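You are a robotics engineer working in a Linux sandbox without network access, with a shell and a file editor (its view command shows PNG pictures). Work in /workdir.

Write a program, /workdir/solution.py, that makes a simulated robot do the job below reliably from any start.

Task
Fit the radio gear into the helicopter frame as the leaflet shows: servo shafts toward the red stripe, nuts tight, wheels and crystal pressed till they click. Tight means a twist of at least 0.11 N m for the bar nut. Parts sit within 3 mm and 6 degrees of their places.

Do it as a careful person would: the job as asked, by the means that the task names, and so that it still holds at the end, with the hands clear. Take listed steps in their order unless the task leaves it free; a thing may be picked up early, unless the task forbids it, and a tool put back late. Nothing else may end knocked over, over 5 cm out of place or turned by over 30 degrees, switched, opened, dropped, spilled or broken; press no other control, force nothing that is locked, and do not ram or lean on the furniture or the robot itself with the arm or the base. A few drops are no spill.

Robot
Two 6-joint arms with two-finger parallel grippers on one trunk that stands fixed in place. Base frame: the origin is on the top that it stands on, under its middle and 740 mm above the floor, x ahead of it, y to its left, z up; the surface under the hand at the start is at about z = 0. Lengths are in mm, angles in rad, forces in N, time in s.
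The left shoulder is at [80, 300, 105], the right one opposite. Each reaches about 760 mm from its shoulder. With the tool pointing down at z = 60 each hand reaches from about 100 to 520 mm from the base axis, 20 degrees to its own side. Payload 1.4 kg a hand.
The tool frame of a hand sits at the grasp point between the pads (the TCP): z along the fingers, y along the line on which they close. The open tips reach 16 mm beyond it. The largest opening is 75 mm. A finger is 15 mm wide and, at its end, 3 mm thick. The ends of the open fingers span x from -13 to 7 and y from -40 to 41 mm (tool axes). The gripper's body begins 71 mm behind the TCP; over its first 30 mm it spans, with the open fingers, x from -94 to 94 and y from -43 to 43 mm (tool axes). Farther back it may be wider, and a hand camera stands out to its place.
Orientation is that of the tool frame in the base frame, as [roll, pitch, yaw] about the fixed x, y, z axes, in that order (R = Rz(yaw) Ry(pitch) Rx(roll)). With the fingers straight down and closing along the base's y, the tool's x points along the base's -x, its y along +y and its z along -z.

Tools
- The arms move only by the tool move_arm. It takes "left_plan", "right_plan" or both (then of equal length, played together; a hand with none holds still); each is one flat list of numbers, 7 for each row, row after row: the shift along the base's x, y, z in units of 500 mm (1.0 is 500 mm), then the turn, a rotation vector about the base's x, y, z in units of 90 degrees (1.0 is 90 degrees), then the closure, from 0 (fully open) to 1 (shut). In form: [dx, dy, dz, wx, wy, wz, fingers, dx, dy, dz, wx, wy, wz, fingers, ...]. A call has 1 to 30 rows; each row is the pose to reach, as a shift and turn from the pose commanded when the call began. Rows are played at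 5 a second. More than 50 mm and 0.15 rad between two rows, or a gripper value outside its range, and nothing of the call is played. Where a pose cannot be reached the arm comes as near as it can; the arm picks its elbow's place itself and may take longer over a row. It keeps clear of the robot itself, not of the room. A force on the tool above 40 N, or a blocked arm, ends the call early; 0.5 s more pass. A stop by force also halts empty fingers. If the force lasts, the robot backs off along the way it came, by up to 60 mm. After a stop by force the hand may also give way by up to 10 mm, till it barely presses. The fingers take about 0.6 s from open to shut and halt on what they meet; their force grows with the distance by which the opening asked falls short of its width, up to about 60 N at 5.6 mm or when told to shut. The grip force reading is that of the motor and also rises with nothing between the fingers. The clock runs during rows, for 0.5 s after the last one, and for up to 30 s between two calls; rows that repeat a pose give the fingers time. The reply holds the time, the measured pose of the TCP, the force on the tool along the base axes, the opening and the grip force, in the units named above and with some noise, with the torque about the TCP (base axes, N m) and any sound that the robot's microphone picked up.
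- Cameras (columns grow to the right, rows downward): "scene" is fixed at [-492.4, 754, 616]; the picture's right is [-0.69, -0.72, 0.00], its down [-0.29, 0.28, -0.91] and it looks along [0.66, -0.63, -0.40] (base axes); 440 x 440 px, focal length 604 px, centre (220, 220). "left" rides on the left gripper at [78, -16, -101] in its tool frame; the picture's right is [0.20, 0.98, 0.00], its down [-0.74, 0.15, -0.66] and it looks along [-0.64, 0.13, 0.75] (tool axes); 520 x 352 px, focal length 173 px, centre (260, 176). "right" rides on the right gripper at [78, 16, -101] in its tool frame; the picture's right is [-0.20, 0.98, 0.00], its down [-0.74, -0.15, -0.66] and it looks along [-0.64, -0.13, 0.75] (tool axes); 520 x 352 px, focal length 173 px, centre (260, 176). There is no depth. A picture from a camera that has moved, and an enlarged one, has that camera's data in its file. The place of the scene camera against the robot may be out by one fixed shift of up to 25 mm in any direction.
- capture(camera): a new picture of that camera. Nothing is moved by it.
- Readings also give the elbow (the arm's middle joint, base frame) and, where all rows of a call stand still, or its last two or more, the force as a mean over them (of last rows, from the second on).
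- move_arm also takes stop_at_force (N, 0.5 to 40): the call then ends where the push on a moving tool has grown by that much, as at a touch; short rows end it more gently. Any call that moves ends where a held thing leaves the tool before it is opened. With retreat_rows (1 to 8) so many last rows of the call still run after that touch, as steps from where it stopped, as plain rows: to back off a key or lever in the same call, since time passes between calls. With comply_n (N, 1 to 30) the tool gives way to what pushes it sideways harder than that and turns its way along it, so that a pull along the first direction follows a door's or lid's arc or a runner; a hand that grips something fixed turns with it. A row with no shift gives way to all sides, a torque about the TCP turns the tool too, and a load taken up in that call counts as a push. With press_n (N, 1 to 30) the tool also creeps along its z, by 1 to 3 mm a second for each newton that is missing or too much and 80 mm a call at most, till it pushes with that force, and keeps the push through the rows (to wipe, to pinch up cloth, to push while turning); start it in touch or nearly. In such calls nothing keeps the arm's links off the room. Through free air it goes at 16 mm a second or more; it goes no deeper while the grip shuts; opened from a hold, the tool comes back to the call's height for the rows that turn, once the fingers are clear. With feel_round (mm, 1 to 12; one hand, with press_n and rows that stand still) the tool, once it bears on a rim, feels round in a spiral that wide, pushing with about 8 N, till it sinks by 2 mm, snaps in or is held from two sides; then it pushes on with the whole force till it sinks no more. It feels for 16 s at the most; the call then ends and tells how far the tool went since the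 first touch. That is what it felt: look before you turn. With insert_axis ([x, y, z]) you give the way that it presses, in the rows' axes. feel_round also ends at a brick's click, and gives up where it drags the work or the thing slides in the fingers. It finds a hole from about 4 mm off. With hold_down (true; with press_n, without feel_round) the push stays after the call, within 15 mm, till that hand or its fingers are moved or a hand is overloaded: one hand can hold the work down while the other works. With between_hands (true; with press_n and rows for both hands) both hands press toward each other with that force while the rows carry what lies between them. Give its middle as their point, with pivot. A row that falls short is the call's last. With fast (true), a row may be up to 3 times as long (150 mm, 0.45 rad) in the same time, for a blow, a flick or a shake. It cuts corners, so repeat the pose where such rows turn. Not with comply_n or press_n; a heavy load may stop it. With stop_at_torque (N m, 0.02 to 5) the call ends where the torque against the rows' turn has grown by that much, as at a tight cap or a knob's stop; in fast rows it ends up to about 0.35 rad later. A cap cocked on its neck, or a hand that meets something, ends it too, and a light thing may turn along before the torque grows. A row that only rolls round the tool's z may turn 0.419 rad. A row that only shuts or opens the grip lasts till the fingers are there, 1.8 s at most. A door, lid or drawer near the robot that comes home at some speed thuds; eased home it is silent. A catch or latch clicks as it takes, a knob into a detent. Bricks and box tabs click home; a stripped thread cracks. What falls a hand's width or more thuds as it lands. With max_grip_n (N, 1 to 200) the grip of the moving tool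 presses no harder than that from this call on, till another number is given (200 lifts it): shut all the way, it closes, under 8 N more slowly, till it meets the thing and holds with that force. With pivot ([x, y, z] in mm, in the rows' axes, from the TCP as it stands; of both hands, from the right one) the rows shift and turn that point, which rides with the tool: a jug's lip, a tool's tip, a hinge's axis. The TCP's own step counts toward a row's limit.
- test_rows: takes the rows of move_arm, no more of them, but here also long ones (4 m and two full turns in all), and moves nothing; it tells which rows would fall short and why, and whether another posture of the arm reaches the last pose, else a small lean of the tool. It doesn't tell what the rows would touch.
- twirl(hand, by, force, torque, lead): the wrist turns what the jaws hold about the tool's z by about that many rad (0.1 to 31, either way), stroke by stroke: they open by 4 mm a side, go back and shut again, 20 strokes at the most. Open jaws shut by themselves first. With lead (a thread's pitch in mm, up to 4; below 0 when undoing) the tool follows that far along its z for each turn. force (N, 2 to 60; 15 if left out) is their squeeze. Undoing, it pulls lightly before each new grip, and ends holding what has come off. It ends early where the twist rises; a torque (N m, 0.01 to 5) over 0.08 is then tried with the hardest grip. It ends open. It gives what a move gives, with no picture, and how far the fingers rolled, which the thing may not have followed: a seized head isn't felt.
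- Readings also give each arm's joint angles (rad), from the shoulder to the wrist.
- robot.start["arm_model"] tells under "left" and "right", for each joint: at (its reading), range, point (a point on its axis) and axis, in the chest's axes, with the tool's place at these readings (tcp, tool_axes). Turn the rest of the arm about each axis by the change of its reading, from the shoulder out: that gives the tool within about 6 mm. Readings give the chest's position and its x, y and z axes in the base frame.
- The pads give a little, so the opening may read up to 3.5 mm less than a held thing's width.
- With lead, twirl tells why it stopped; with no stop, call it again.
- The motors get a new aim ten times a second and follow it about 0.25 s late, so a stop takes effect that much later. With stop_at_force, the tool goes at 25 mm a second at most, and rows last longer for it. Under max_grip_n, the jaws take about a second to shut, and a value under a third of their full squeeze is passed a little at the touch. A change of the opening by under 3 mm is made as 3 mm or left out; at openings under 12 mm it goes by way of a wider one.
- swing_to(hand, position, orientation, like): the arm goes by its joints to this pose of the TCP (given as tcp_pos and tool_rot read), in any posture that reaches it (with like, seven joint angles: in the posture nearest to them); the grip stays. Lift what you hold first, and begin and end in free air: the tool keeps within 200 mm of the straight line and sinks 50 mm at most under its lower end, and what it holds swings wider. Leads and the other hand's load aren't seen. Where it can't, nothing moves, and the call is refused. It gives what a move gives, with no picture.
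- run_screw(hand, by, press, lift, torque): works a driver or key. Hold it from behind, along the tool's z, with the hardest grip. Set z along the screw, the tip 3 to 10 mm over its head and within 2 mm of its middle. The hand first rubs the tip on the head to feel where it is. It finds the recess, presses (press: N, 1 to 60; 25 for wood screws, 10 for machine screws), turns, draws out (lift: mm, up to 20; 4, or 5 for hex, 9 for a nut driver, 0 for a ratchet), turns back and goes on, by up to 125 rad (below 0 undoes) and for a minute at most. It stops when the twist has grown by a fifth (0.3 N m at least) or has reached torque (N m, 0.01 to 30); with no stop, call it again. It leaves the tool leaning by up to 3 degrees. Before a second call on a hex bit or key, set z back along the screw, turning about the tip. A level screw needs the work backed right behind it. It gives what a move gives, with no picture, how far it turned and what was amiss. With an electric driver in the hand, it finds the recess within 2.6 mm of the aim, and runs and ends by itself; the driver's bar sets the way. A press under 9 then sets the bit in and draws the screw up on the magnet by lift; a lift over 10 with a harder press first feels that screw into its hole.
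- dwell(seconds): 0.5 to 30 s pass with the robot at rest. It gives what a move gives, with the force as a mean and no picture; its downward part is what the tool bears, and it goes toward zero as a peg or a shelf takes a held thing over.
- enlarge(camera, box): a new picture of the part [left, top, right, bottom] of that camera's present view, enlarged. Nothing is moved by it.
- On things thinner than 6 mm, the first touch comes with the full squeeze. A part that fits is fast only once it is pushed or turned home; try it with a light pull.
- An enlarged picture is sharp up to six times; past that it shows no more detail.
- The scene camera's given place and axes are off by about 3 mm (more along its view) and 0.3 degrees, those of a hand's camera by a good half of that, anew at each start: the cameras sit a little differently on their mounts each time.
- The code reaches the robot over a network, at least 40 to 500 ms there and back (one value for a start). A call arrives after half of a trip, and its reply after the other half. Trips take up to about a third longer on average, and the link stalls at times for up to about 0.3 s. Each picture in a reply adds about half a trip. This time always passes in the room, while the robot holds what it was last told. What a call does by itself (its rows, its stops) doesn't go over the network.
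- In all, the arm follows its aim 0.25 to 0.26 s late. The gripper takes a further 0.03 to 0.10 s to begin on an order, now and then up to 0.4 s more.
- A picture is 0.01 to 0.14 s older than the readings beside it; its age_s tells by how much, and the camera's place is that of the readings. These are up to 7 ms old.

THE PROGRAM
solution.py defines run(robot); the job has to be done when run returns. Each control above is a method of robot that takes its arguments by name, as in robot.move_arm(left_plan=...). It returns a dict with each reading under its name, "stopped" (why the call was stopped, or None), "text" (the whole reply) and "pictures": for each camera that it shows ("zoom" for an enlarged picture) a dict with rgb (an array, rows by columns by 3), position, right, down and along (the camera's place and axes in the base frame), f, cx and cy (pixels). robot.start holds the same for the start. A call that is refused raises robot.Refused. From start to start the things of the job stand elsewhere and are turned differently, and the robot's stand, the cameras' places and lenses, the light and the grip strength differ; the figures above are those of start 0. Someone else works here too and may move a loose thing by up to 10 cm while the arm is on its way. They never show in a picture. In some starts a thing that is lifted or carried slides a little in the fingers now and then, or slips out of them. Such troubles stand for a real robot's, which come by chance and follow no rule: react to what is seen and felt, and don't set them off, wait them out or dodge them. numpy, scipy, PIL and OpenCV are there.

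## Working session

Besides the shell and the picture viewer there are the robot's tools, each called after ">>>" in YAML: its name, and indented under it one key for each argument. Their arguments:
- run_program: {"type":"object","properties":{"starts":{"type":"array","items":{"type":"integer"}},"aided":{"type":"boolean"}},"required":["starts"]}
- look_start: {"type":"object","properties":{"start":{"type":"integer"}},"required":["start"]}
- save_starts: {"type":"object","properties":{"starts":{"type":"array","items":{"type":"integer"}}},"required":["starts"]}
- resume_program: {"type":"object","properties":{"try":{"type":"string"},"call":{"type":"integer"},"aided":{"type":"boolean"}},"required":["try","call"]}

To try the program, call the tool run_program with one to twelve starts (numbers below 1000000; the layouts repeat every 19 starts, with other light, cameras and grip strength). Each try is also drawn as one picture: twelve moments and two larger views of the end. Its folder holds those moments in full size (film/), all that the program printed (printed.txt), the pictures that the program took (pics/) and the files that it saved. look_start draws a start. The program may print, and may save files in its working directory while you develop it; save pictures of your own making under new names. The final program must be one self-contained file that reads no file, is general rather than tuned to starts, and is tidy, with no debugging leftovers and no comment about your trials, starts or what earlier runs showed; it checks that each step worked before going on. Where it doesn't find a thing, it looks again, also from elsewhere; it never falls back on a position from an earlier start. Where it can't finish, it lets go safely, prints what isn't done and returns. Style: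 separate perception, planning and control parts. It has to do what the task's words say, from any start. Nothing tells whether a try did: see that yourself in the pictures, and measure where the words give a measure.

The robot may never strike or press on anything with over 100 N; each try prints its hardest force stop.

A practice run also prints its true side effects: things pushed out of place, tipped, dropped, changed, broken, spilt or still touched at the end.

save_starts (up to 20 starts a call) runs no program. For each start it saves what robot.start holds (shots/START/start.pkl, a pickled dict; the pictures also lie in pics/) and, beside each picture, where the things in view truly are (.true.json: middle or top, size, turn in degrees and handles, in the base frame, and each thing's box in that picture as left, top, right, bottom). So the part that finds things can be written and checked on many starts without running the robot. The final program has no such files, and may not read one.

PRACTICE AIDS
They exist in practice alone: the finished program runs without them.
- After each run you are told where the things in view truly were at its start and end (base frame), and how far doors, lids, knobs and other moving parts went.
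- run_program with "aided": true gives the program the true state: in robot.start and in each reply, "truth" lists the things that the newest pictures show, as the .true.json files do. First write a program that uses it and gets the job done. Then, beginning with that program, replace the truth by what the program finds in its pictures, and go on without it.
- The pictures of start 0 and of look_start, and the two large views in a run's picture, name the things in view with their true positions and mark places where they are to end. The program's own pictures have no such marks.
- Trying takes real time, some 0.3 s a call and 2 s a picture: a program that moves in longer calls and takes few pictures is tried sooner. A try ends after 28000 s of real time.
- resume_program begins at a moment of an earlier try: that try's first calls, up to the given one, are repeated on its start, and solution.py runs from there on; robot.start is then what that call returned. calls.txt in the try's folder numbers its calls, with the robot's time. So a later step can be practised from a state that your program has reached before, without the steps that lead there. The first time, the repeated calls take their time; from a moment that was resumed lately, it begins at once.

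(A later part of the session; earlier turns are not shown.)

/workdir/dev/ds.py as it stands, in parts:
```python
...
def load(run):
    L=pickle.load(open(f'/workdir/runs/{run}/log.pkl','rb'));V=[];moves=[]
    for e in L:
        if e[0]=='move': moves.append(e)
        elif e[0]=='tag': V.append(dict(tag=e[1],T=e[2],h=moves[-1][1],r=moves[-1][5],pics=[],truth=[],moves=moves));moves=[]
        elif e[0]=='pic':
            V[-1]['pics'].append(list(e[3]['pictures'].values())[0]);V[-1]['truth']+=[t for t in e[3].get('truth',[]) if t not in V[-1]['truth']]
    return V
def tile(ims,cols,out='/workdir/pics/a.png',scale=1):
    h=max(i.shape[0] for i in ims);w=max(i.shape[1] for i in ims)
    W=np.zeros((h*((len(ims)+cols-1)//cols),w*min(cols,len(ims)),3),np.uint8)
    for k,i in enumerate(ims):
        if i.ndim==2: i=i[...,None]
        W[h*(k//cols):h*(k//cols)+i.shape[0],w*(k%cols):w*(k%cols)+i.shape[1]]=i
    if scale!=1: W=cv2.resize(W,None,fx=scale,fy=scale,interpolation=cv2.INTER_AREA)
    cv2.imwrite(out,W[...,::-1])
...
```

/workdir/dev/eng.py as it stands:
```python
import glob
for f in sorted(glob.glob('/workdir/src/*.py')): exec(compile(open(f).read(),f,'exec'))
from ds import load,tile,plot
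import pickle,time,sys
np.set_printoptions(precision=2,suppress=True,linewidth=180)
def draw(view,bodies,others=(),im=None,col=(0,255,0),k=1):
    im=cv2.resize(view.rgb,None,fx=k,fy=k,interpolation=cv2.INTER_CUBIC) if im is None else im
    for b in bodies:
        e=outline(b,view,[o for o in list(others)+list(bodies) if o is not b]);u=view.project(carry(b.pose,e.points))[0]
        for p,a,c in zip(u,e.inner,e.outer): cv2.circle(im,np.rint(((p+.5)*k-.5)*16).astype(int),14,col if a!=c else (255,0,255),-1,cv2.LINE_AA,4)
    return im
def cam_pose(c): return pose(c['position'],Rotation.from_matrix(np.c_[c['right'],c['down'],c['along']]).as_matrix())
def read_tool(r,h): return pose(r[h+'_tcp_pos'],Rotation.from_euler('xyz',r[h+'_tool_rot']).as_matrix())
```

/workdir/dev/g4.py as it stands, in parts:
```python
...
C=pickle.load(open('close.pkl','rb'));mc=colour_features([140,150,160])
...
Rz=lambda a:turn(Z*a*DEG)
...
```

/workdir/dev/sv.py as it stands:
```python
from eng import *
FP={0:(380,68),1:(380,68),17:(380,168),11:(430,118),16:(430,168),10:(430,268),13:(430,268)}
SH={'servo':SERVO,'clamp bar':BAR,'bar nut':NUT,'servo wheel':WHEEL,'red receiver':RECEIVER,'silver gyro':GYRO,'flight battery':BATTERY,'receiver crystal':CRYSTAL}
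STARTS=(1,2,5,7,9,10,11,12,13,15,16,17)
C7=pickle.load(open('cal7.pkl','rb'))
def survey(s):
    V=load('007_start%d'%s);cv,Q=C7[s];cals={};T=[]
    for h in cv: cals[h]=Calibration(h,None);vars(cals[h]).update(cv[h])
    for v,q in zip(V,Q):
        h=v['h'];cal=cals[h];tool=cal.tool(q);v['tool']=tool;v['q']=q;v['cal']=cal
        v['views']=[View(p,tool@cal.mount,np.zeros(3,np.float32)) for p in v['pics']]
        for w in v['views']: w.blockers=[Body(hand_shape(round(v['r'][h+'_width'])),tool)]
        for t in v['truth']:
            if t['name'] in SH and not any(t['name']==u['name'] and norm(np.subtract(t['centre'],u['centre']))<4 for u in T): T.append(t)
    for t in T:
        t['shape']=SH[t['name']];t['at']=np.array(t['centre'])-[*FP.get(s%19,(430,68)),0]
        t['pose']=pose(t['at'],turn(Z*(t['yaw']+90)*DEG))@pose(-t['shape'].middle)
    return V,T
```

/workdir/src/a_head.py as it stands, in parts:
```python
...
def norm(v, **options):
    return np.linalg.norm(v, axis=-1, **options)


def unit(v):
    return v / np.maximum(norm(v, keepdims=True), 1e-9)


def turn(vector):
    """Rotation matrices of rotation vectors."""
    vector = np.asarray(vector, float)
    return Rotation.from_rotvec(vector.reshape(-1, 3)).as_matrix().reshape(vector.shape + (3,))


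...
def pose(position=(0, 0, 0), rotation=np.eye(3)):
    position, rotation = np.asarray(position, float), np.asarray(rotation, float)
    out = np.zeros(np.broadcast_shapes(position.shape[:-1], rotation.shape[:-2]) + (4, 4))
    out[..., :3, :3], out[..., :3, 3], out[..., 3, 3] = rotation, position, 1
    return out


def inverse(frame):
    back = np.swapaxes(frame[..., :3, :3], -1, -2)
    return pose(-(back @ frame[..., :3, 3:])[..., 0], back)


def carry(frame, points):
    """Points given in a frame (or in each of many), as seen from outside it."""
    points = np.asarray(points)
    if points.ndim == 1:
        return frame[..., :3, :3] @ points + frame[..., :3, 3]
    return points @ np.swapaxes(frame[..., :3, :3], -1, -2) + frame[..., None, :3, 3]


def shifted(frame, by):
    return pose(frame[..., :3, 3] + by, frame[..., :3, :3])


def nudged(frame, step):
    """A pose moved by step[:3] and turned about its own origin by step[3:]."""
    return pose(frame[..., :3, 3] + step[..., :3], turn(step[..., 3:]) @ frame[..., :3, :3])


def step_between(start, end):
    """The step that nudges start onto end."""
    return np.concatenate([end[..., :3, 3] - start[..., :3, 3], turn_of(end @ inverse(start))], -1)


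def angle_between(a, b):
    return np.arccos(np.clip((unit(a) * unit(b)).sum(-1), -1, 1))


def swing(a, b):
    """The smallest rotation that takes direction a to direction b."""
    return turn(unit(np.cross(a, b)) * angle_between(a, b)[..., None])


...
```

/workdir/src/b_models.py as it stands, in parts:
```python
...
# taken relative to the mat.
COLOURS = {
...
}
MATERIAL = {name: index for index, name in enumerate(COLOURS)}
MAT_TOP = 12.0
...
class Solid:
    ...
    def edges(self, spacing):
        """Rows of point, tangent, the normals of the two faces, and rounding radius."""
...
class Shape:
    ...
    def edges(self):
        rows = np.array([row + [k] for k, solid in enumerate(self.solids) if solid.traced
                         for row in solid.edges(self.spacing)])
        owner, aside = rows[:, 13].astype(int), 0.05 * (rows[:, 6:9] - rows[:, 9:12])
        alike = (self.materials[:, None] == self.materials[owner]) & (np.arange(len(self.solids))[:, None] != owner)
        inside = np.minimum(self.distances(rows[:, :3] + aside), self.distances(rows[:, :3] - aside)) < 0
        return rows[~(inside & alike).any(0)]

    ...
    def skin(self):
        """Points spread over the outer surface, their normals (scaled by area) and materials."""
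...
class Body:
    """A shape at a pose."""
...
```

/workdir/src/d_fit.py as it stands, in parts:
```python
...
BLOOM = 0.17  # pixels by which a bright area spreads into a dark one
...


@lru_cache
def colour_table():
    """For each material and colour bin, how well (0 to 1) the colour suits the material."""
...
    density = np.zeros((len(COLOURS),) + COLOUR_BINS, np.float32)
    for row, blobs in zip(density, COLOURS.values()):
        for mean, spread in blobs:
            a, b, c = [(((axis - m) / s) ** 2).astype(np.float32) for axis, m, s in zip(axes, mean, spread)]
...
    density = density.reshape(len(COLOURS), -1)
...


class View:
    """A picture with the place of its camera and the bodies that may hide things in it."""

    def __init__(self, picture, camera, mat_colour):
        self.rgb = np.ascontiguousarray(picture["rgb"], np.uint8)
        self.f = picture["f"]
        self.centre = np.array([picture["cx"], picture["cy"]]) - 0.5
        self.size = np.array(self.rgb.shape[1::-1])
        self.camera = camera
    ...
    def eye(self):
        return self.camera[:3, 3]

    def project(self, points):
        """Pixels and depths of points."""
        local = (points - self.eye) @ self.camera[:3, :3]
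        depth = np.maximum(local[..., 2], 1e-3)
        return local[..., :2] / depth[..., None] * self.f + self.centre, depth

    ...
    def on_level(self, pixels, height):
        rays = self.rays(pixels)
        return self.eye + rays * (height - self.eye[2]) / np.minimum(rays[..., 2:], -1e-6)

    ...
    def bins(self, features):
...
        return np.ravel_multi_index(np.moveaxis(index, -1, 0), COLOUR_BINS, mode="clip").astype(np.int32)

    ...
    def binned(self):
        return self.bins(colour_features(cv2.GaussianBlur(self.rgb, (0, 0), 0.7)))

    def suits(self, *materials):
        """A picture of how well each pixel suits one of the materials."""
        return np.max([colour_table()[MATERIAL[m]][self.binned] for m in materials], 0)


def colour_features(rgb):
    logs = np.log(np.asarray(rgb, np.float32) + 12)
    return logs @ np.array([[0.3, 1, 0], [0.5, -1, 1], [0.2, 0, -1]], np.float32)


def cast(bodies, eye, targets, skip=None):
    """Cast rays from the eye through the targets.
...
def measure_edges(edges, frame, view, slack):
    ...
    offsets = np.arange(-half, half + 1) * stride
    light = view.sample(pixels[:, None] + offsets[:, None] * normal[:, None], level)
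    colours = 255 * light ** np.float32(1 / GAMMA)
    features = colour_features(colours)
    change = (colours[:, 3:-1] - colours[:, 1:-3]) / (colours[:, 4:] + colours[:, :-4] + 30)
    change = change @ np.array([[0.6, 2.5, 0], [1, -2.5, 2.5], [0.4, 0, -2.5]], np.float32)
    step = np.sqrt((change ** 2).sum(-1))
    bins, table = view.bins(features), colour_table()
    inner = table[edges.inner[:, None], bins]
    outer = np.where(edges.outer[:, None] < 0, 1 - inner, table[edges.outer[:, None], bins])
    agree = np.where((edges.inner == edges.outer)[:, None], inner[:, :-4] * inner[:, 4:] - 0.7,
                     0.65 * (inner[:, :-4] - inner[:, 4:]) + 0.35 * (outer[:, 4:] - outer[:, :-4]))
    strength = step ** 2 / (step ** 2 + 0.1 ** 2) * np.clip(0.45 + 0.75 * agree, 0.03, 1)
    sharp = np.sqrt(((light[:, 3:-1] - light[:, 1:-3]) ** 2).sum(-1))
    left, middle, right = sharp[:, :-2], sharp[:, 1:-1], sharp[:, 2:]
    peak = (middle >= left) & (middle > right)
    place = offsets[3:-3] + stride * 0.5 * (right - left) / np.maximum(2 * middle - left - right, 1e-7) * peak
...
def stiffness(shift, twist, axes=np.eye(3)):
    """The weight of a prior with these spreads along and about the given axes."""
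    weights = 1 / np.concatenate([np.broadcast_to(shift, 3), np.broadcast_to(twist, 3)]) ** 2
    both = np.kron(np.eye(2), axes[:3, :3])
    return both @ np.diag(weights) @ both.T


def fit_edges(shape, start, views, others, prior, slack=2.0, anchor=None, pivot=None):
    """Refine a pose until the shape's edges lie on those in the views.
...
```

```bash
cd /workdir && python3 - <<'E'
import re
p='src/b_models.py';s=open(p).read()
a=s.index('COLOURS = {');b=s.index('MATERIAL =')
s=s[:a]+'''COLOURS = {
    "mat": [((-0.15, 0, 0), (0.3, 0.009, 0.009)), ((-0.6, 0, 0), (0.3, 0.016, 0.016))],
    "wood": [((-0.35, 0.21, 0.29), (0.25, 0.022, 0.033)), ((-0.9, 0.24, 0.32), (0.35, 0.03, 0.05))],
    "ply": [((0.05, 0.15, 0.28), (0.2, 0.03, 0.05)), ((-0.5, 0.2, 0.38), (0.35, 0.03, 0.05)),
            ((0.25, 0.04, 0.22), (0.12, 0.05, 0.05))],
    "black": [((-1.3, 0.04, 0.02), (0.4, 0.028, 0.028)), ((-0.5, 0.038, 0.015), (0.3, 0.014, 0.014))],
    "white": [((0.18, 0.05, 0.07), (0.16, 0.013, 0.016)), ((0.25, 0.02, 0.02), (0.12, 0.03, 0.03)),
              ((-0.45, 0.07, 0.1), (0.35, 0.025, 0.03))],
    "silver": [((-0.2, 0.025, 0.012), (0.38, 0.017, 0.017)), ((-0.55, 0.08, 0.08), (0.3, 0.03, 0.04))],
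    "brass": [((-0.7, 0.19, 0.6), (0.4, 0.04, 0.08)), ((0.1, 0.13, 0.52), (0.25, 0.05, 0.11)),
              ((-1.1, 0.35, 0.78), (0.3, 0.06, 0.1))],
    "blue": [((-0.65, -0.45, -0.5), (0.42, 0.11, 0.07)), ((-0.05, -0.15, -0.3), (0.22, 0.07, 0.09))],
    "green": [((-0.8, -0.5, 0.52), (0.55, 0.12, 0.13)), ((-0.6, -0.25, 0.25), (0.6, 0.08, 0.08))],
    "red": [((-0.7, 0.8, 0.09), (0.5, 0.2, 0.05)), ((-0.15, 0.5, 0.05), (0.2, 0.13, 0.035))],
    "orange": [((-0.4, 0.53, 0.7), (0.35, 0.07, 0.16)), ((0, 0.35, 0.36), (0.2, 0.07, 0.09))],
}
'''+s[b:]
open(p,'w').write(s)
p='src/d_fit.py';s=open(p).read()
a=s.index('COLOUR_LOW =');b=s.index('class View')
s=s[:a]+'''COLOUR_BINS = (38, 81, 81)
NEUTRAL_BIN = np.array([28, 40, 40], np.float32)
FINE_HUE = 0.05  # hues nearer to the mat's than this are binned finely


@lru_cache
def colour_table():
    """For each material and colour bin, how well (0 to 1) the colour suits the material."""
    light, *hues = [(np.arange(n) - middle) / 10 for n, middle in zip(COLOUR_BINS, NEUTRAL_BIN)]
    axes = [light] + [FINE_HUE * np.sinh(hue) for hue in hues]
    density = np.zeros((len(COLOURS),) + COLOUR_BINS, np.float32)
    for row, blobs in zip(density, COLOURS.values()):
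        for mean, spread in blobs:
            a, b, c = [(((axis - m) / s) ** 2).astype(np.float32) for axis, m, s in zip(axes, mean, spread)]
            row += (1 + (a[:, None, None] + b[:, None] + c) / 6) ** -4 / np.prod(spread) ** 0.5
    density = density.reshape(len(COLOURS), -1)
    return density / (0.7 * density + 0.3 * density.sum(0) + 0.02)


'''+s[b:]
s=s.replace('''        index = np.rint((features - self.mat_colour - COLOUR_LOW) / COLOUR_STEP).astype(np.int32)
''','''        relative = features - self.mat_colour
        relative[..., 1:] = np.arcsinh(relative[..., 1:] / FINE_HUE)
        index = np.rint(10 * relative + NEUTRAL_BIN).astype(np.int32)
''').replace("[self.binned].astype(np.float32) for","[self.binned] for").replace("table[edges.inner[:, None], bins].astype(np.float32)","table[edges.inner[:, None], bins]")
open(p,'w').write(s)
E
cat > src/c_zparts.py <<'E'
@dataclass(eq=False)
class Kind:
    """A kind of part: its shape, its telling colours, and which of its directions can point up."""
    name: str
    shape: Shape
    count: int
    colours: tuple
    rests: list
    symmetry: int = 1

    @property
    def twins(self):
        """The turns of the part that make no difference."""
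        return pose(rotation=turn(np.arange(self.symmetry)[:, None] * 2 * np.pi / self.symmetry * Z))

    def difference(self, a, b):
        """How far (mm) the part's surface moves between two poses, at the least."""
        middle = pose(self.shape.middle)
        step = step_between(a @ self.twins @ middle, b @ middle)
        angle = angle_between(a[:3, 2], b[:3, 2]) if self.symmetry > 2 else norm(step[:, 3:]).min()
        return norm(step[0, :3]) + angle * self.shape.radius


BOX_RESTS = [Z, Y, -Y, X, -X, -Z]
KINDS = {kind.name: kind for kind in (
    Kind("bar", BAR, 2, ("blue",), [Z, X], 2),
    Kind("receiver", RECEIVER, 1, ("red",), BOX_RESTS),
    Kind("battery", BATTERY, 1, ("green",), BOX_RESTS, 2),
    Kind("servo", SERVO, 4, ("black",), [Z, Y, -Y]),
    Kind("gyro", GYRO, 1, ("silver", "black"), BOX_RESTS, 2),
    Kind("wheel", WHEEL, 4, ("white",), [Z, -Z, unit(X + 1.5 * Z)], 24),
    Kind("nut", NUT, 2, ("brass",), [Z, X], 24),
    Kind("crystal", CRYSTAL, 1, ("orange",), [unit(X + 0.04 * Z), Z, Y, -Z], 2))}


@dataclass(eq=False)
class Part(Body):
    """A part that has been seen; seat is where it has been fitted."""
    kind: Kind = None
    seat: np.ndarray = None

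    @property
    def middle(self):
        return carry(self.pose, self.shape.middle)


class Relief:
    """The height of things over the table, on a grid of one millimetre."""
    CORNER, SIZE = np.array([-560, -760]), (860, 1400)

    def __init__(self, bodies, over=None):
        self.heights = np.zeros(self.SIZE, np.float32) if over is None else over.heights.copy()
        for body in bodies:
            for solid in body.shape.solids:
                if not solid.printed:
                    self.add(solid, body.pose)

    def add(self, solid, frame):
        corners = carry(frame, solid.corners)
        if corners[:, 2].max() <= 0:
            return
        (x0, x1), (y0, y1) = [(index.min(), index.max() + 1) for index in self.cells(corners)]
        planes = solid.planes @ inverse(frame)
        grid = np.stack(np.mgrid[x0:x1, y0:y1], -1) + self.CORNER
        slope = np.where(np.abs(planes[:, 2]) < 1e-4, 1e-4, planes[:, 2])
        level = -(grid @ planes[:, :2].T + planes[:, 3]) / slope
        top, bottom = level[..., slope > 0].min(-1), level[..., slope < 0].max(-1)
        patch = self.heights[x0:x1, y0:y1]
        np.maximum(patch, np.where(top >= bottom, top, 0), out=patch)

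    def cells(self, points):
        return tuple(np.clip((points[..., k] + (0.5 - self.CORNER[k])).astype(np.intp), 0, self.SIZE[k] - 1)
                     for k in (0, 1))

    def under(self, points):
        return self.heights[self.cells(points)]

    def settle(self, shape, poses):
        """The poses, raised or lowered till the shape just touches."""
        points = carry(poses, shape.skin[0])
        return shifted(poses, (self.under(points) - points[..., 2]).max(-1)[..., None] * Z)


E
cat > src/f_find.py <<'E'
# ======================================================================================
# Perception: finding things
# ======================================================================================

RANDOM = np.random.default_rng(1)


class Evidence:
    """What a view shows beyond the bodies that are known to be in it."""
    COARSE = 4

    def __init__(self, view, bodies):
        self.view, self.bodies = view, [*bodies, *view.blockers]
        pixels = np.mgrid[1.5:view.size[0]:self.COARSE, 1.5:view.size[1]:self.COARSE].T
        hits = cast(self.bodies, view.eye, view.eye + view.rays(pixels.reshape(-1, 2)))
        self.depth, material, self.which = (hit.reshape(pixels.shape[:2]) for hit in hits)
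        self.suits = colour_table()[:, view.binned]
        self.known = np.zeros(view.binned.shape, np.float32)
        for index in np.unique(material[material >= 0]):
            np.maximum(self.known, self.suits[index] * self.spread(material == index), out=self.known)
        self.hidden = self.spread(self.which >= len(bodies))

    def spread(self, mask):
        grown = cv2.dilate(mask.astype(np.uint8), np.ones((3, 3), np.uint8))
        return cv2.resize(grown, self.view.size, interpolation=cv2.INTER_NEAREST)

    def blobs(self, colours):
        """The pixel and the area (mm^2) of each unexplained patch of these colours."""
        new = self.suits[[MATERIAL[name] for name in colours]].max(0) - self.known - self.hidden
        mask = (cv2.GaussianBlur(new, (0, 0), 1) > 0.3).astype(np.uint8)
        mask = cv2.morphologyEx(mask, cv2.MORPH_OPEN, np.ones((3, 3), np.uint8))
        mask = cv2.morphologyEx(mask, cv2.MORPH_CLOSE, np.ones((7, 7), np.uint8))
        _, _, stats, centres = cv2.connectedComponentsWithStats(mask)
        cells = (centres[1:] / self.COARSE).astype(int)
        return centres[1:], stats[1:, 4] * (self.depth[cells[:, 1], cells[:, 0]] / self.view.f) ** 2

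    def lookup(self, points, materials):
        """How well each point's colour suits its material and the backdrop, and if it shows."""
        pixels, depth = self.view.project(points)
        u, v = (np.clip(pixels[..., k] + 0.5, 0, self.view.size[k] - 1).astype(np.intp) for k in (0, 1))
        shows = (np.abs(u - pixels[..., 0]) + np.abs(v - pixels[..., 1]) <= 1) & (
            depth < self.depth[v // self.COARSE, u // self.COARSE] + 5)
        return self.suits[materials, v, u], self.known[v, u], shows

    def gain(self, shape, poses):
        """The area (mm^2) that the shape would explain at each pose, less that it would spoil."""
        points, normals, materials = shape.skin
        sight = unit(carry(inverse(poses), self.view.eye) - shape.middle)
        suits, known, shows = self.lookup(carry(poses, points), materials)
        return (np.maximum(sight @ normals.T, 0) * (suits - 0.8 * known - 0.2) * shows).sum(-1)

    def agreement(self, body):
        """How well the colours agree with a body (0 to 1), and the share of it that shows."""
        view = self.view
        pixels = view.project(carry(body.pose, body.shape.corners))[0]
        (left, top), (right, bottom) = pixels.min(0), pixels.max(0)
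        rays = view.rays(np.mgrid[left:right:64j, top:bottom:64j].reshape(2, -1).T)
        depth, material, _ = cast([body], view.eye, view.eye + rays)
        on = material >= 0
        suits, known, shows = self.lookup(view.eye + rays[on] * depth[on, None], material[on])
        weight = shows / np.sqrt(np.bincount(material[on])[material[on]] + 10)
        return (suits * (1 - 0.3 * known)) @ weight / (weight.sum() + 1e-9), shows.sum() / (len(shows) + 1e-9)


def climb(poses, score, vary, rounds=7):
    """Improve many guesses side by side, dropping the worse half each round."""
    values, budget = score(poses), len(poses)
    for step in range(rounds):
        keep = np.argsort(-values)[:max(len(poses) // 2, 8)]
        poses, values = poses[keep], values[keep]
        trials = vary(np.repeat(poses, budget // len(poses), 0), 0.72 ** step)
        results = score(trials).reshape(len(poses), -1)
        best = trials.reshape(len(poses), -1, 4, 4)[np.arange(len(poses)), results.argmax(1)]
        better = results.max(1) > values
        poses[better], values[better] = best[better], results.max(1)[better]
    order = np.argsort(-values)
    return poses[order], values[order]


def jiggled(poses, pivot, shift, twist):
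    """Poses moved at random, turning about a point of theirs."""
    steps = RANDOM.normal(size=(len(poses), 6)) * np.r_[shift, twist] * RANDOM.uniform(0.3, 1.3, (len(poses), 1))
    return nudged(poses @ pose(pivot), steps) @ pose(-pivot)


def upright(up):
    """A rotation that makes a direction point up."""
    return turn(np.pi * X) if up[2] < -0.999 else swing(up, Z)


@dataclass
class Sighting:
    """A part's pose as the views give it, and how well its edges and colours agree."""
    pose: np.ndarray
    support: float
    agreement: float
    shown: float
    merit: float

    @property
    def sure(self):
        return self.shown > 0.5 and min(self.support, self.agreement) > 0.5 and self.support + self.agreement > 1.25


class Finder:
    """Finds the pose of a loose part in a few views, with the other bodies known."""

    def __init__(self, views, bodies, relief):
        self.views, self.bodies, self.relief = views, bodies, relief
        self.evidence = [Evidence(view, bodies) for view in views]

    def gain(self, shape, poses):
        return sum(evidence.gain(shape, poses) for evidence in self.evidence) / len(self.evidence)

    def guesses(self, kind, near, leaning, count=400):
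        """Likely poses near a point: resting on a face, or leaning anyhow."""
        shape = kind.shape
        if leaning:
            turns = Rotation.random(2 * count, RANDOM).as_matrix()
        else:
            rests = np.array([upright(up) for up in kind.rests + kind.rests[:1] * 2])
            turns = turn(RANDOM.uniform(0, 2 * np.pi, (count, 1)) * Z) @ rests[np.arange(count) % len(rests)]
        shift = min(0.3 * shape.radius, 8) * (X + Y)
        twist = min(0.4, 12 / shape.radius) * (Z + leaning * (X + Y))

        def vary(poses, scale):
            return self.relief.settle(shape, jiggled(poses, shape.middle, shift * scale, twist * scale))

        start = vary(pose(near, turns) @ pose(-shape.middle), 0.7)
        poses, values = climb(start, lambda poses: self.gain(shape, poses), vary)
        distinct = []
        for guess in poses[values > max(0.6 * values[0], 0)]:
            if all(kind.difference(guess, known) > 0.4 * shape.radius for known in distinct):
                distinct.append(guess)
        return distinct[:3]

    def fit(self, kind, guess, leaning, slack=2.0):
        prior = stiffness([5, 5, 1.5], 0.15) if leaning else stiffness([5, 5, 0.3], [0.003, 0.003, 0.15])
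        fit = fit_edges(kind.shape, guess, self.views, self.bodies, prior, slack)
        agreement, shown = np.array([e.agreement(Body(kind.shape, fit.pose)) for e in self.evidence]).T
        agreement = agreement @ shown / (shown.sum() + 1e-9)
        explained = self.gain(kind.shape, fit.pose) / (norm(kind.shape.skin[1]).sum() / 4)
        merit = fit.support + agreement + 0.5 * explained - 0.08 * leaning
        return Sighting(fit.pose, fit.support, agreement, shown.max(), merit)

    def locate(self, kind, near):
        """The best sighting of a part near a point, or None."""
        shape = kind.shape
        around = near + RANDOM.uniform(-1, 1, (80, 3)) * (shape.radius + 3)
        uneven = np.ptp(self.relief.under(around)) > 2
        found = []
        for leaning in (False, True):
            if leaning and any(s.sure and (s.support > 0.9 or not uneven) for s in found):
                break
            fits = [self.fit(kind, guess, leaning) for guess in self.guesses(kind, near, leaning)]
            if fits:
                best = max(fits, key=lambda s: s.merit)
                fits += [self.fit(kind, flipped, leaning) for flipped in self.flips(kind, best.pose, leaning)]
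            found += fits
        return max(found, key=lambda s: s.merit, default=None)

    def flips(self, kind, frame, leaning):
        """Poses with much the same outline, which only details tell apart."""
        middle, flips = pose(kind.shape.middle), [frame]
        quarters = [np.pi / 2 * Z] if kind.shape is GYRO else []
        for vector in [np.pi * X, np.pi * Y, np.pi * Z] + quarters:
            flip = frame @ middle @ pose(rotation=turn(vector)) @ inverse(middle)
            rests = leaning or max((flip @ kind.twins)[:, 2, :3] @ up for up in kind.rests, key=max).max() > 0.999
            if rests and all(kind.difference(flip, known) > 1 for known in flips):
                flips.append(flip)
        return flips[1:]


E
python3 - <<'E'
p='/workdir/src/f_find.py';s=open(p).read()
s=s.replace("max((flip @ kind.twins)[:, 2, :3] @ up for up in kind.rests, key=max).max() > 0.999","((flip @ kind.twins)[:, 2, :3] @ np.transpose(kind.rests)).max() > 0.999")
open(p,'w').write(s)
E
cd dev && cat > j3.py <<'E'
from sv import *
D,MC=pickle.load(open('col.pkl','rb'))
FIX=[Body(FRAME,np.eye(4)),Body(GROUND,np.eye(4)),Body(HOLDER,np.eye(4)),Body(LEAFLET,np.eye(4))];R=Relief(FIX)
ims=[];tt=0;n=0
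for s in map(int,sys.argv[1:]):
    V,T=survey(s)
    for h in HANDS:
        mc=np.median([MC[s,i] for i,v in enumerate(V) if v['h']==h],0)
        for v in V:
            if v['h']==h:
                for w in v['views']: w.mat_colour=mc
    for t in T:
        kind=[k for k in KINDS.values() if k.shape is t['shape']][0];c=[]
        for v in V:
            for w in v['views'][1:]:
                p,d=w.project(t['at']);P=t['at']+np.array([[0,0,0],[1,0,0],[-1,0,0],[0,1,0],[0,-1,0]])*kind.shape.radius*.7
                if w.shows(p,kind.shape.radius*.7*w.f/d) and (cast(w.blockers+FIX[:1],w.eye,P)[0]>1).all(): c.append((w.f/norm(w.eye-t['at'])*unit(w.eye-t['at'])[2],w))
        if not c: continue
        q,w=max(c,key=lambda x:x[0]);t0=time.process_time()
        F=Finder([w],FIX,R);px,ar=F.evidence[0].blobs(kind.colours)
        P=w.on_level(px,t['at'][2]);k=np.argmin(norm(P-t['at'])/np.sqrt(ar).clip(0,20)) if len(P) else None
        if k is None or norm(P[k]-t['at'])>kind.shape.radius: print(s,kind.name,'NO BLOB',round(q,2));near=t['at']
        else: near=P[k]
        r=F.locate(kind,near);tt+=time.process_time()-t0;n+=1
        if r is None: print(s,kind.name,'none');continue
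        err=carry(r.pose,kind.shape.middle)-t['at'];tilt=angle_between(r.pose[:3,2],Z)/DEG
        bad=norm(err)>4 or abs(tilt-t['tilt'])>8 or not r.sure or t['tilt']==0 and kind.difference(r.pose,t['pose'])>8
        if bad:
            print(s,kind.name,'px/mm %.1f'%q,err,round(tilt),t['tilt'],'sup %.2f agr %.2f sh %.2f'%(r.support,r.agreement,r.shown))
            p,d=w.project(t['at']);k=190/(2.6*kind.shape.radius*w.f/d)
            im=draw(w,[Body(kind.shape,r.pose)],FIX,k=k);ims.append(cv2.getRectSubPix(im,(190,190),tuple(map(float,p*k))))
print(n,tt/n);tile(ims,8)
E
python3 j3.py 1 2 5 7 9 10
```

```text
1 bar px/mm 0.9 [-0.06  1.44 -4.78] 176 0 sup 0.76 agr 0.97 sh 1.00
1 receiver px/mm 1.1 [-1.25  0.13 -0.7 ] 179 0 sup 0.94 agr 0.76 sh 1.00
1 nut px/mm 1.7 [-0.06  0.12  2.8 ] 90 0 sup 0.65 agr 0.75 sh 1.00
1 wheel px/mm 1.1 [-0.41 -0.97 -0.63] 180 0 sup 0.80 agr 0.97 sh 1.00
1 wheel px/mm 1.2 [-0.53  0.21 -0.6 ] 180 0 sup 1.00 agr 0.95 sh 1.00
1 wheel px/mm 0.9 [-1.42 -2.08 -0.75] 180 0 sup 0.82 agr 0.96 sh 1.00
1 wheel px/mm 1.1 [-1.64 -0.04 -0.57] 180 0 sup 0.86 agr 0.97 sh 1.00
2 receiver px/mm 1.3 [-0.5   1.14 -0.02] 180 0 sup 0.90 agr 0.79 sh 1.00
2 nut px/mm 1.7 [0.71 0.87 2.92] 90 0 sup 0.66 agr 0.76 sh 1.00
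2 nut px/mm 1.7 [ 0.42 -0.39  2.83] 90 0 sup 0.64 agr 0.72 sh 1.00
2 wheel px/mm 1.5 [ 0.86 -2.8  -0.92] 180 0 sup 0.74 agr 0.88 sh 1.00
2 wheel px/mm 1.2 [ 0.23 -0.2  -0.42] 180 0 sup 1.00 agr 0.70 sh 1.00
2 crystal NO BLOB 1.64
2 crystal px/mm 1.6 [-0.38  0.84 -0.24] 88 90 sup 0.58 agr 0.41 sh 1.00
2 wheel px/mm 1.2 [ 0.1  -0.33 -0.47] 180 0 sup 1.00 agr 0.83 sh 1.00
5 servo px/mm 1.1 [ 2.51  2.83 20.23] 81 90 sup 0.65 agr 0.72 sh 1.00
5 gyro px/mm 1.2 [-0.66 -0.61 -4.22] 3 0 sup 0.86 agr 0.62 sh 1.00
5 receiver px/mm 1.2 [-0.6   1.42 -0.13] 180 0 sup 0.84 agr 0.82 sh 1.00
5 wheel px/mm 0.9 [-2.45 -0.8  -0.69] 180 0 sup 0.78 agr 0.96 sh 1.00
7 gyro px/mm 1.2 [0.22 1.88 1.92] 90 0 sup 0.58 agr 0.60 sh 1.00
7 receiver px/mm 1.1 [ 0.86  0.05 -0.25] 180 0 sup 0.81 agr 0.81 sh 1.00
7 nut px/mm 1.7 [ 0.23 -0.5   2.78] 90 0 sup 0.63 agr 0.76 sh 1.00
7 nut px/mm 1.7 [-2.9   0.57  4.28] 111 0 sup 0.67 agr 0.90 sh 1.00
7 wheel px/mm 1.2 [-0.1  -1.36 -0.53] 180 0 sup 0.95 agr 0.97 sh 1.00
9 servo px/mm 1.0 [-1.95  4.68 16.18] 87 90 sup 0.73 agr 0.75 sh 1.00
9 bar px/mm 0.9 [ 4.95 -1.22  4.06] 164 11 sup 0.91 agr 0.97 sh 1.00
9 gyro px/mm 1.2 [0.75 0.65 2.82] 90 0 sup 0.53 agr 0.47 sh 1.00
9 receiver px/mm 1.1 [ 1.18 -0.04 -0.4 ] 180 0 sup 0.94 agr 0.76 sh 1.00
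9 nut px/mm 1.7 [-1.15 -0.7   3.08] 90 0 sup 0.59 agr 0.72 sh 1.00
9 nut px/mm 0.9 [-0.35  1.94  3.12] 90 0 sup 0.74 agr 0.91 sh 1.00
9 wheel px/mm 1.1 [-1.66  1.96  5.37] 114 61 sup 0.55 agr 0.66 sh 1.00
9 wheel px/mm 1.7 [ 0.03 -0.36 -0.53] 180 0 sup 0.93 agr 0.94 sh 1.00
10 gyro px/mm 1.2 [ 0.27 -0.12  0.27] 0 0 sup 0.65 agr 0.59 sh 1.00
10 receiver px/mm 1.1 [-0.33  0.58 -0.13] 180 0 sup 0.96 agr 0.80 sh 1.00
10 nut px/mm 1.2 [ 0.45 -0.53  2.78] 90 0 sup 0.75 agr 0.71 sh 1.00
10 nut px/mm 1.0 [-1.3  -0.92 -1.1 ] 90 39 sup 0.74 agr 0.85 sh 1.00
10 wheel px/mm 1.2 [ 0.68 -1.72 -0.67] 180 0 sup 0.76 agr 0.90 sh 1.00
10 wheel px/mm 1.3 [-3.8   3.17 -0.72] 180 0 sup 0.76 agr 0.86 sh 1.00
10 wheel px/mm 1.0 [-3.98 -0.15 -0.89] 180 0 sup 0.76 agr 0.91 sh 1.00
10 wheel px/mm 1.6 [-2.83 -0.91 -1.81] 110 69 sup 0.83 agr 0.83 sh 1.00
95 0.17478987693684234
```

View /workdir/pics/a.png

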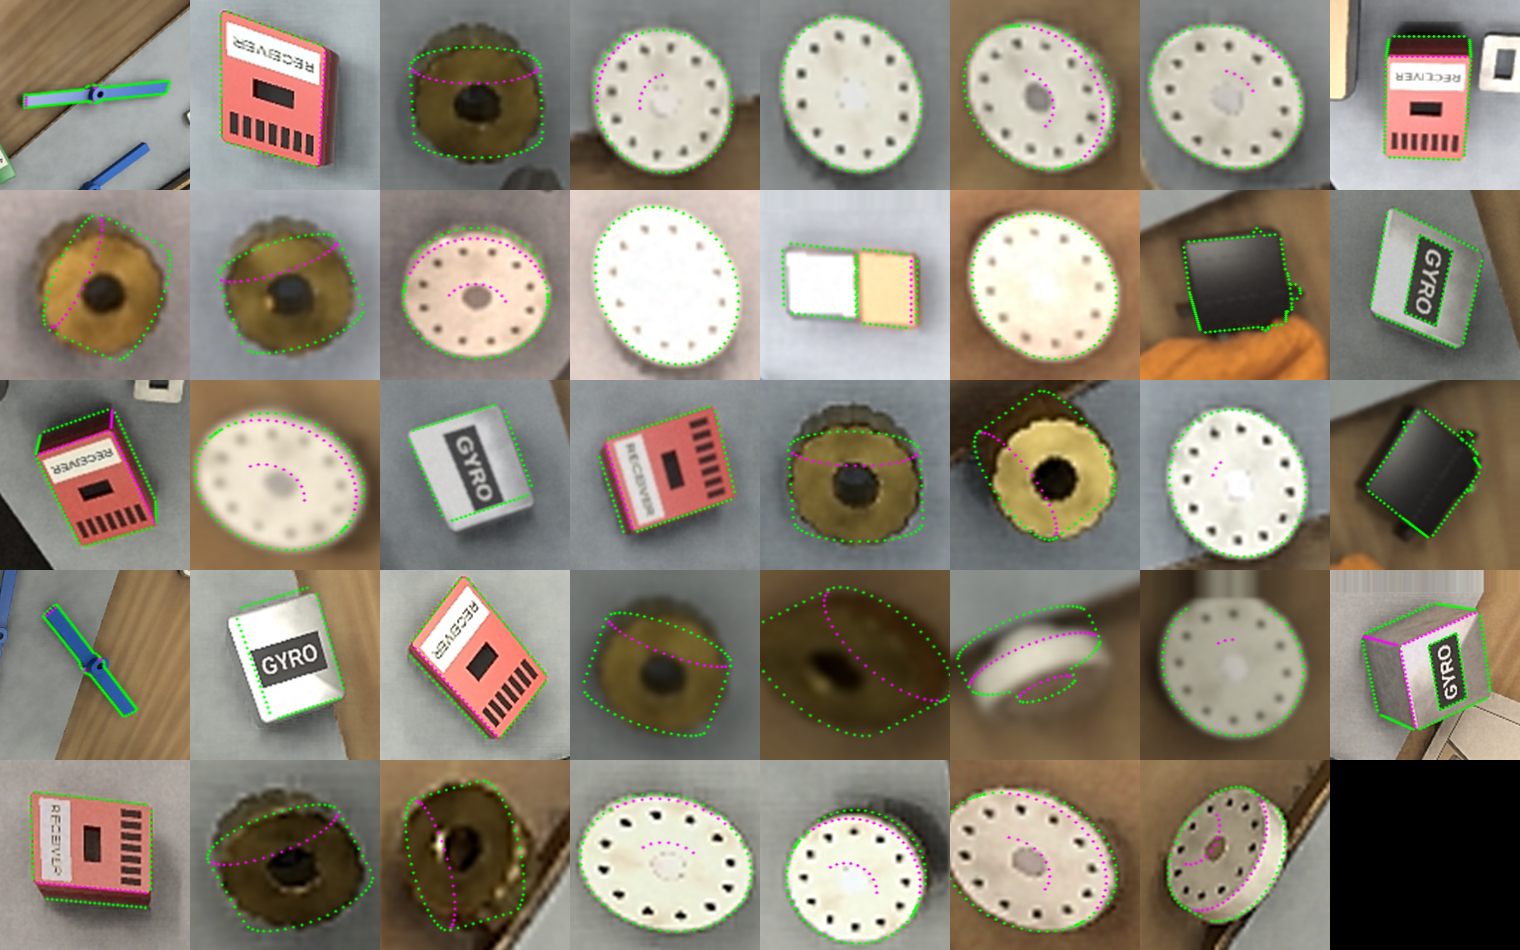

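```bash
cd /workdir/dev && cat dims.py ref.py g4.py g5.py
```

```text
P0=dict(sl=40,sw=20,sh=35.5,f0=26.5,f1=29,fl=54,fw=18,sx=10,bd=15,bh=38,shd=6,la=-18,lb=-1.5,lw=16,
 bw=12,bt=7.5,hole=7,nd=17.7,nh=7,wd=23,w0=4,hub=10,wdot=4.5,
 rl0=-20,rl1=-8.5,rlw=28,rs=6.5,rsw=13,rp0=11,rp1=19,gl=15,glw=28,btl=24,btw=23,cw=11,ct=5,c0=12,
 deck=53,dt=4,dx=92,d0=-145,d1=25,slx=41,sly=21,studx=27.5,st0=36.5,st1=43.5,base=22,floor=25,rim=34,rw=4,bx=0,by=122,rx=29,ry=64,gx=-29,gy=64,rail0=30,rail1=34,railh=2.5,wall=46,fx=116,fy0=26,fy1=147,basex=124,basey=300,gap=1)
def build(p):
    class p_: pass
    p_.__dict__
    p=type('P',(),p)
    S={}
    S['servo']=Shape([block(p.sl,p.sw,(0,p.sh),'black',1),block(p.fl,p.fw,(p.f0,p.f1),'black',.4),drum(p.sx,0,p.bd,(p.sh,p.bh),'black'),drum(p.sx,0,p.shd,(p.bh,43),'white',2),label((p.la,p.lb),p.lw,p.sh,'white')])
    S['clamp bar']=Shape([block(p.bw,152,(0,p.bt),'blue',.5),drum(0,0,16,(0,16),'blue',.5),dot(0,0,p.hole,16,'black')],2.5)
    S['bar nut']=Shape([drum(0,0,p.nd,(0,11),'brass',.5),dot(0,0,p.nh,11,'black')],1.2)
    S['servo wheel']=Shape([drum(0,0,p.wd,(p.w0,9),'white',.3),drum(0,0,p.hub,(0,p.w0),'white'),dot(0,0,p.wdot,9,'silver')],1.2)
    S['red receiver']=Shape([block(46,32,(0,22),'red',1.2),label((p.rl0,p.rl1),p.rlw,22,'white'),label(p.rs,p.rsw,22,'black')]+[label((p.rp0,p.rp1),(y-1.5,y+1.5),22,'black') for y in (np.arange(6)-2.5)*4.6])
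    S['silver gyro']=Shape([block(40,40,(0,34),'silver',2),label(p.gl,p.glw,34,'black')])
    S['flight battery']=Shape([block(56,29,(0,29),'green',2),label(p.btl,p.btw,29,'white')])
    S['receiver crystal']=Shape([block(p.ct,p.cw,(0,p.c0),'silver',.8),block(6,12,(p.c0,21),'orange',.6)],1)
    F=[block(p.basex,p.basey,(12,p.base),'black',1),block(p.fx,(p.fy0,p.fy1),(p.base,p.floor),'ply')]
    zs=(p.deck-.2,p.deck)
    ys=[p.d0]+[y+s*p.sly/2 for y in (-120,-80,-40,0) for s in (-1,1)]+[p.d1]
    F+=[block(p.slx,ys[k:k+2],zs,'ply') for k in range(0,10,2)]
    for s in (-1,1):
        F+=[block((s*p.slx/2,s*p.dx/2),(p.d0,p.d1),zs,'ply'),block((s*(p.wall-3),s*p.wall),(p.d0,p.d1),(p.base,zs[0]),'black',traced=False),block((s*p.rail0,s*p.rail1),(-140,20),(p.deck,p.deck+p.railh),'ply'),drum(s*p.studx,-60,5,(p.deck,78),'silver',.5)]
    F.append(label((p.st0,p.st1),(-130,10),p.deck,'red'))
    for x,y,a,b in ((p.bx,p.by,56,29),(p.rx,p.ry,46,32),(p.gx,p.gy,40,40)):
        a=(a+p.gap)/2;b=(b+p.gap)/2
        for s in (-1,1): F+=[block((x+s*a,x+s*(a+p.rw)),(y-b-p.rw,y+b+p.rw),(p.floor,p.rim),'black'),block((x-a,x+a),(y+s*b,y+s*(b+p.rw)),(p.floor,p.rim),'black')]
    S['frame']=Shape(F,4)
    return S

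P0.update(dx=88.7,d0=-144.5,slx=40.6,sly=20.7,st0=37.1,st1=44,base=24,floor=27.3,rim=35,rw=3.7,wall=43.6,gap=1.7,basex=123,basey=298)
P0.update(deck=52,dx=90,d0=-145,d1=25,slx=40.7,sly=20.7,st0=37.2,base=23,floor=26.4,rim=34,rw=3.7,basey=299,fx=115.5,fy0=26.7,fy1=146.6)
def refine(name,P,free,obs,others,iters=(1.,.7,.5,.35,.25,.2,.2),prior=None,sig=1.5,build=build):
    """obs: list of [views,pose]"""
    P=dict(P);P00=dict(P);prior=stiffness(5,.05) if prior is None else prior
    for slack in iters:
        S=build(P)[name];D=[]
        for k in free:
            for eps in (1e-2,-1e-2):
                e=build({**P,k:P[k]+eps})[name].edges
                if e.shape==S.edges.shape and np.abs(e-S.edges).max()<.1: break
            else:
                from scipy.spatial import cKDTree
                e=e[cKDTree(e).query(S.edges)[1]]
            D.append(np.clip((e-S.edges)/eps,-1.1,1.1))
        D=np.array(D);H=np.eye(len(free))/sig**2;g=np.array([P00[k]-P[k] for k in free])/sig**2;sup=[]
        for o in obs:
            f=fit_edges(S,o[1],o[0],others,prior,slack);o[1]=f.pose;sup.append(f.support)
            A=np.zeros((6+len(free),)*2);b=np.zeros(6+len(free));A[:6,:6]+=prior;c=carry(o[1],S.middle)
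            for v in o[0]:
                e=outline(Body(S,o[1]),v,others)
                if len(e.points)<4: continue
                found,w,st,sl=measure_edges(e,o[1],v,slack)
                E=S.edges[e.index];rr=np.maximum(E[:,12:13],1e-6)
                d=D[:,e.index,:3]+D[:,e.index,12:13]*((e.points-E[:,:3])/rr)
                J=np.c_[sl,np.cross(carry(o[1],e.points)-c,sl),np.einsum('knj,nj->nk',d@o[1][:3,:3].T,sl)]
                w=w*.5;A+=J.T@(J*w[:,None]);b+=J.T@(found*w)
            K=np.linalg.solve(A[:6,:6],A[:6,6:]);H+=A[6:,6:]-A[6:,:6]@K;g+=b[6:]-K.T@b[:6]
        dx=np.linalg.solve(H,g)
        for k,d in zip(free,dx): P[k]+=d
    sd=np.sqrt(np.diag(np.linalg.inv(H)))
    print(name,np.round(sup,2),' '.join('%s=%.2f(%.2f)'%(k,P[k],s) for k,s in zip(free,sd)))
    return P
from eng import *
exec(open('dims.py').read());exec(open('ref.py').read())
C=pickle.load(open('close.pkl','rb'));mc=colour_features([140,150,160])
ground=Body(Shape([block((-219,79),(-290,290),(0,12),'mat'),block(2000,2000,(-10,0),'wood')]),pose([436,73,-4]))
S=build(P0);P=P0;ims=[]
def start(name,c,R): return pose(c,R)@pose(-S[name].middle)
Rz=lambda a:turn(Z*a*DEG)
J=[('servo',(0,1),(370,-132,33.5),[np.eye(3)],'sh f0 f1 fl fw sx bd bh shd la lb lw'),
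('servo',(2,3),(486,-251,10),[Rz(a)@turn(X*s*np.pi/2) for a in range(-124,236,90) for s in(1,-1)],'sh f0 f1 fl fw sx bd bh shd la lb lw'),
('bar nut',(4,5),(318,-44,17.5),[np.eye(3)],'nh'),('servo wheel',(6,7),(300,-112,16.5),[np.eye(3)],'w0 wdot'),
('clamp bar',(16,17),(305,63,20),[np.eye(3)],'bw bt hole'),('flight battery',(18,19),(271,228,26.5),[Rz(124)],'btl btw'),
('silver gyro',(20,21),(452,251,29),[Rz(269)],'gl glw'),('red receiver',(22,23),(375,268,23),[Rz(0)],'rl0 rl1 rlw rs rsw rp0 rp1'),
('receiver crystal',(24,25),(341,157,15),[Rz(a)@turn(Y*np.pi/2) for a in range(-119,240,90)],'cw ct c0')]
for name,ks,c,Rs,free in J:
    obs=[]
    for k in ks:
        vs=[View(C[k]['pics'][2],C[k]['cams'][2],mc)]
        f=max((fit_edges(S[name],start(name,np.add(c,(6+a,5+b,-1)),R),vs,[ground],stiffness(3,.02),2.5) for R in Rs for a,b in ((0,0),(4,0),(0,4),(-4,0),(0,-4),(-4,-4))),key=lambda f:f.support)
        obs.append([vs,f.pose])
    P=refine(name,P0,free.split(),obs,[ground],iters=(.7,.5,.35,.25,.2,.2));S1=build(P)
    ims+=[draw(o[0][0],[Body(S1[name],o[1])],[ground]) for o in obs]
tile(ims,4,scale=.9)
from eng import *
V=load('007_start5');ims=[]
for v in V:
    print(v['tag'],v['h'],np.round(v['T']) if v['T'] is not None else None,v['r'][v['h']+'_width'],[(round(p['f']),round(p['cx']),round(p['cy'])) for p in v['pics']])
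for v in V:
    if len(v['pics'])>3: ims+=[v['pics'][0]['rgb'],v['pics'][3]['rgb']]
tile(ims[:12],4,scale=.85)
```

```bash
cd /workdir/dev && python3 - <<'E'
s=open('dims.py').read()
s=s.replace("(y-1.5,y+1.5),22,'black') for y in (np.arange(6)-2.5)*4.6]","(y-p.pw/2,y+p.pw/2),22,'black') for y in (np.arange(7)-3)*p.pp]")
s=s.replace("dot(0,0,p.wdot,9,'silver')]","dot(0,0,p.wdot,9,'silver')]+[dot(p.dr*np.cos(a),p.dr*np.sin(a),p.dd,9,'black') for a in np.arange(12)*np.pi/6]")
s+="\nP0.update(pw=2.6,pp=4,dr=9.3,dd=1.5,sh=36,f0=26,f1=28.5,bh=38.5,nh=6.4,hole=6.4,gl=14,glw=29.6,bt=7,w0=4.3)\n"
open('dims.py','w').write(s)
s=open('g4.py').read()
s=s.replace("[np.eye(3)],'w0 wdot')","[Rz(a) for a in (0,10,20)],'w0 wdot dr dd')").replace("rp0 rp1'","rp0 rp1 pw pp'")
s=s.replace("vs=[View(C[k]['pics'][2],C[k]['cams'][2],mc)]","mc=np.median(colour_features(C[6 if C[k]['h']=='right' else 24]['pics'][2]['rgb']).reshape(-1,3),0)+np.float32([.15,0,0]);vs=[View(C[k]['pics'][2],C[k]['cams'][2],mc)]")
s=s.replace("tile(ims,4,scale=.9)","tile(ims,5,scale=.7)")
open('g4.py','w').write(s)
E
time python3 g4.py
```

```text
servo [0.79 0.82] sh=36.51(0.09) f0=26.27(0.15) f1=28.78(0.13) fl=54.79(0.16) fw=18.21(0.14) sx=9.21(0.10) bd=17.04(0.30) bh=38.51(0.15) shd=6.11(0.09) la=-17.96(0.10) lb=-1.65(0.08) lw=15.25(0.07)
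servo [0.59 0.72] sh=35.83(0.07) f0=25.89(0.07) f1=28.26(0.09) fl=54.69(0.20) fw=18.34(0.28) sx=9.01(0.10) bd=15.03(0.19) bh=39.03(0.08) shd=4.64(0.12) la=-17.78(0.09) lb=-1.52(0.10) lw=15.57(0.22)
bar nut [0.84 0.76] nh=6.74(0.07)
servo wheel [0.87 0.87] w0=3.95(0.06) wdot=4.64(0.09) dr=8.78(0.02) dd=1.39(0.03)
clamp bar [0.98 0.84] bw=11.89(0.07) bt=7.05(0.10) hole=6.33(0.19)
flight battery [0.97 0.98] btl=24.17(0.06) btw=22.18(0.05)
silver gyro [0.72 0.65] gl=13.86(0.04) glw=29.76(0.08)
red receiver [0.86 0.85] rl0=-19.27(0.04) rl1=-8.32(0.04) rlw=27.82(0.08) rs=6.70(0.08) rsw=12.66(0.11) rp0=10.89(0.06) rp1=18.91(0.06) pw=2.68(0.04) pp=3.97(0.02)
receiver crystal [0.74 0.79] cw=11.44(0.12) ct=5.07(0.18) c0=11.79(0.04)
real	0m12.830s
user	0m12.210s
sys	0m0.280s
```

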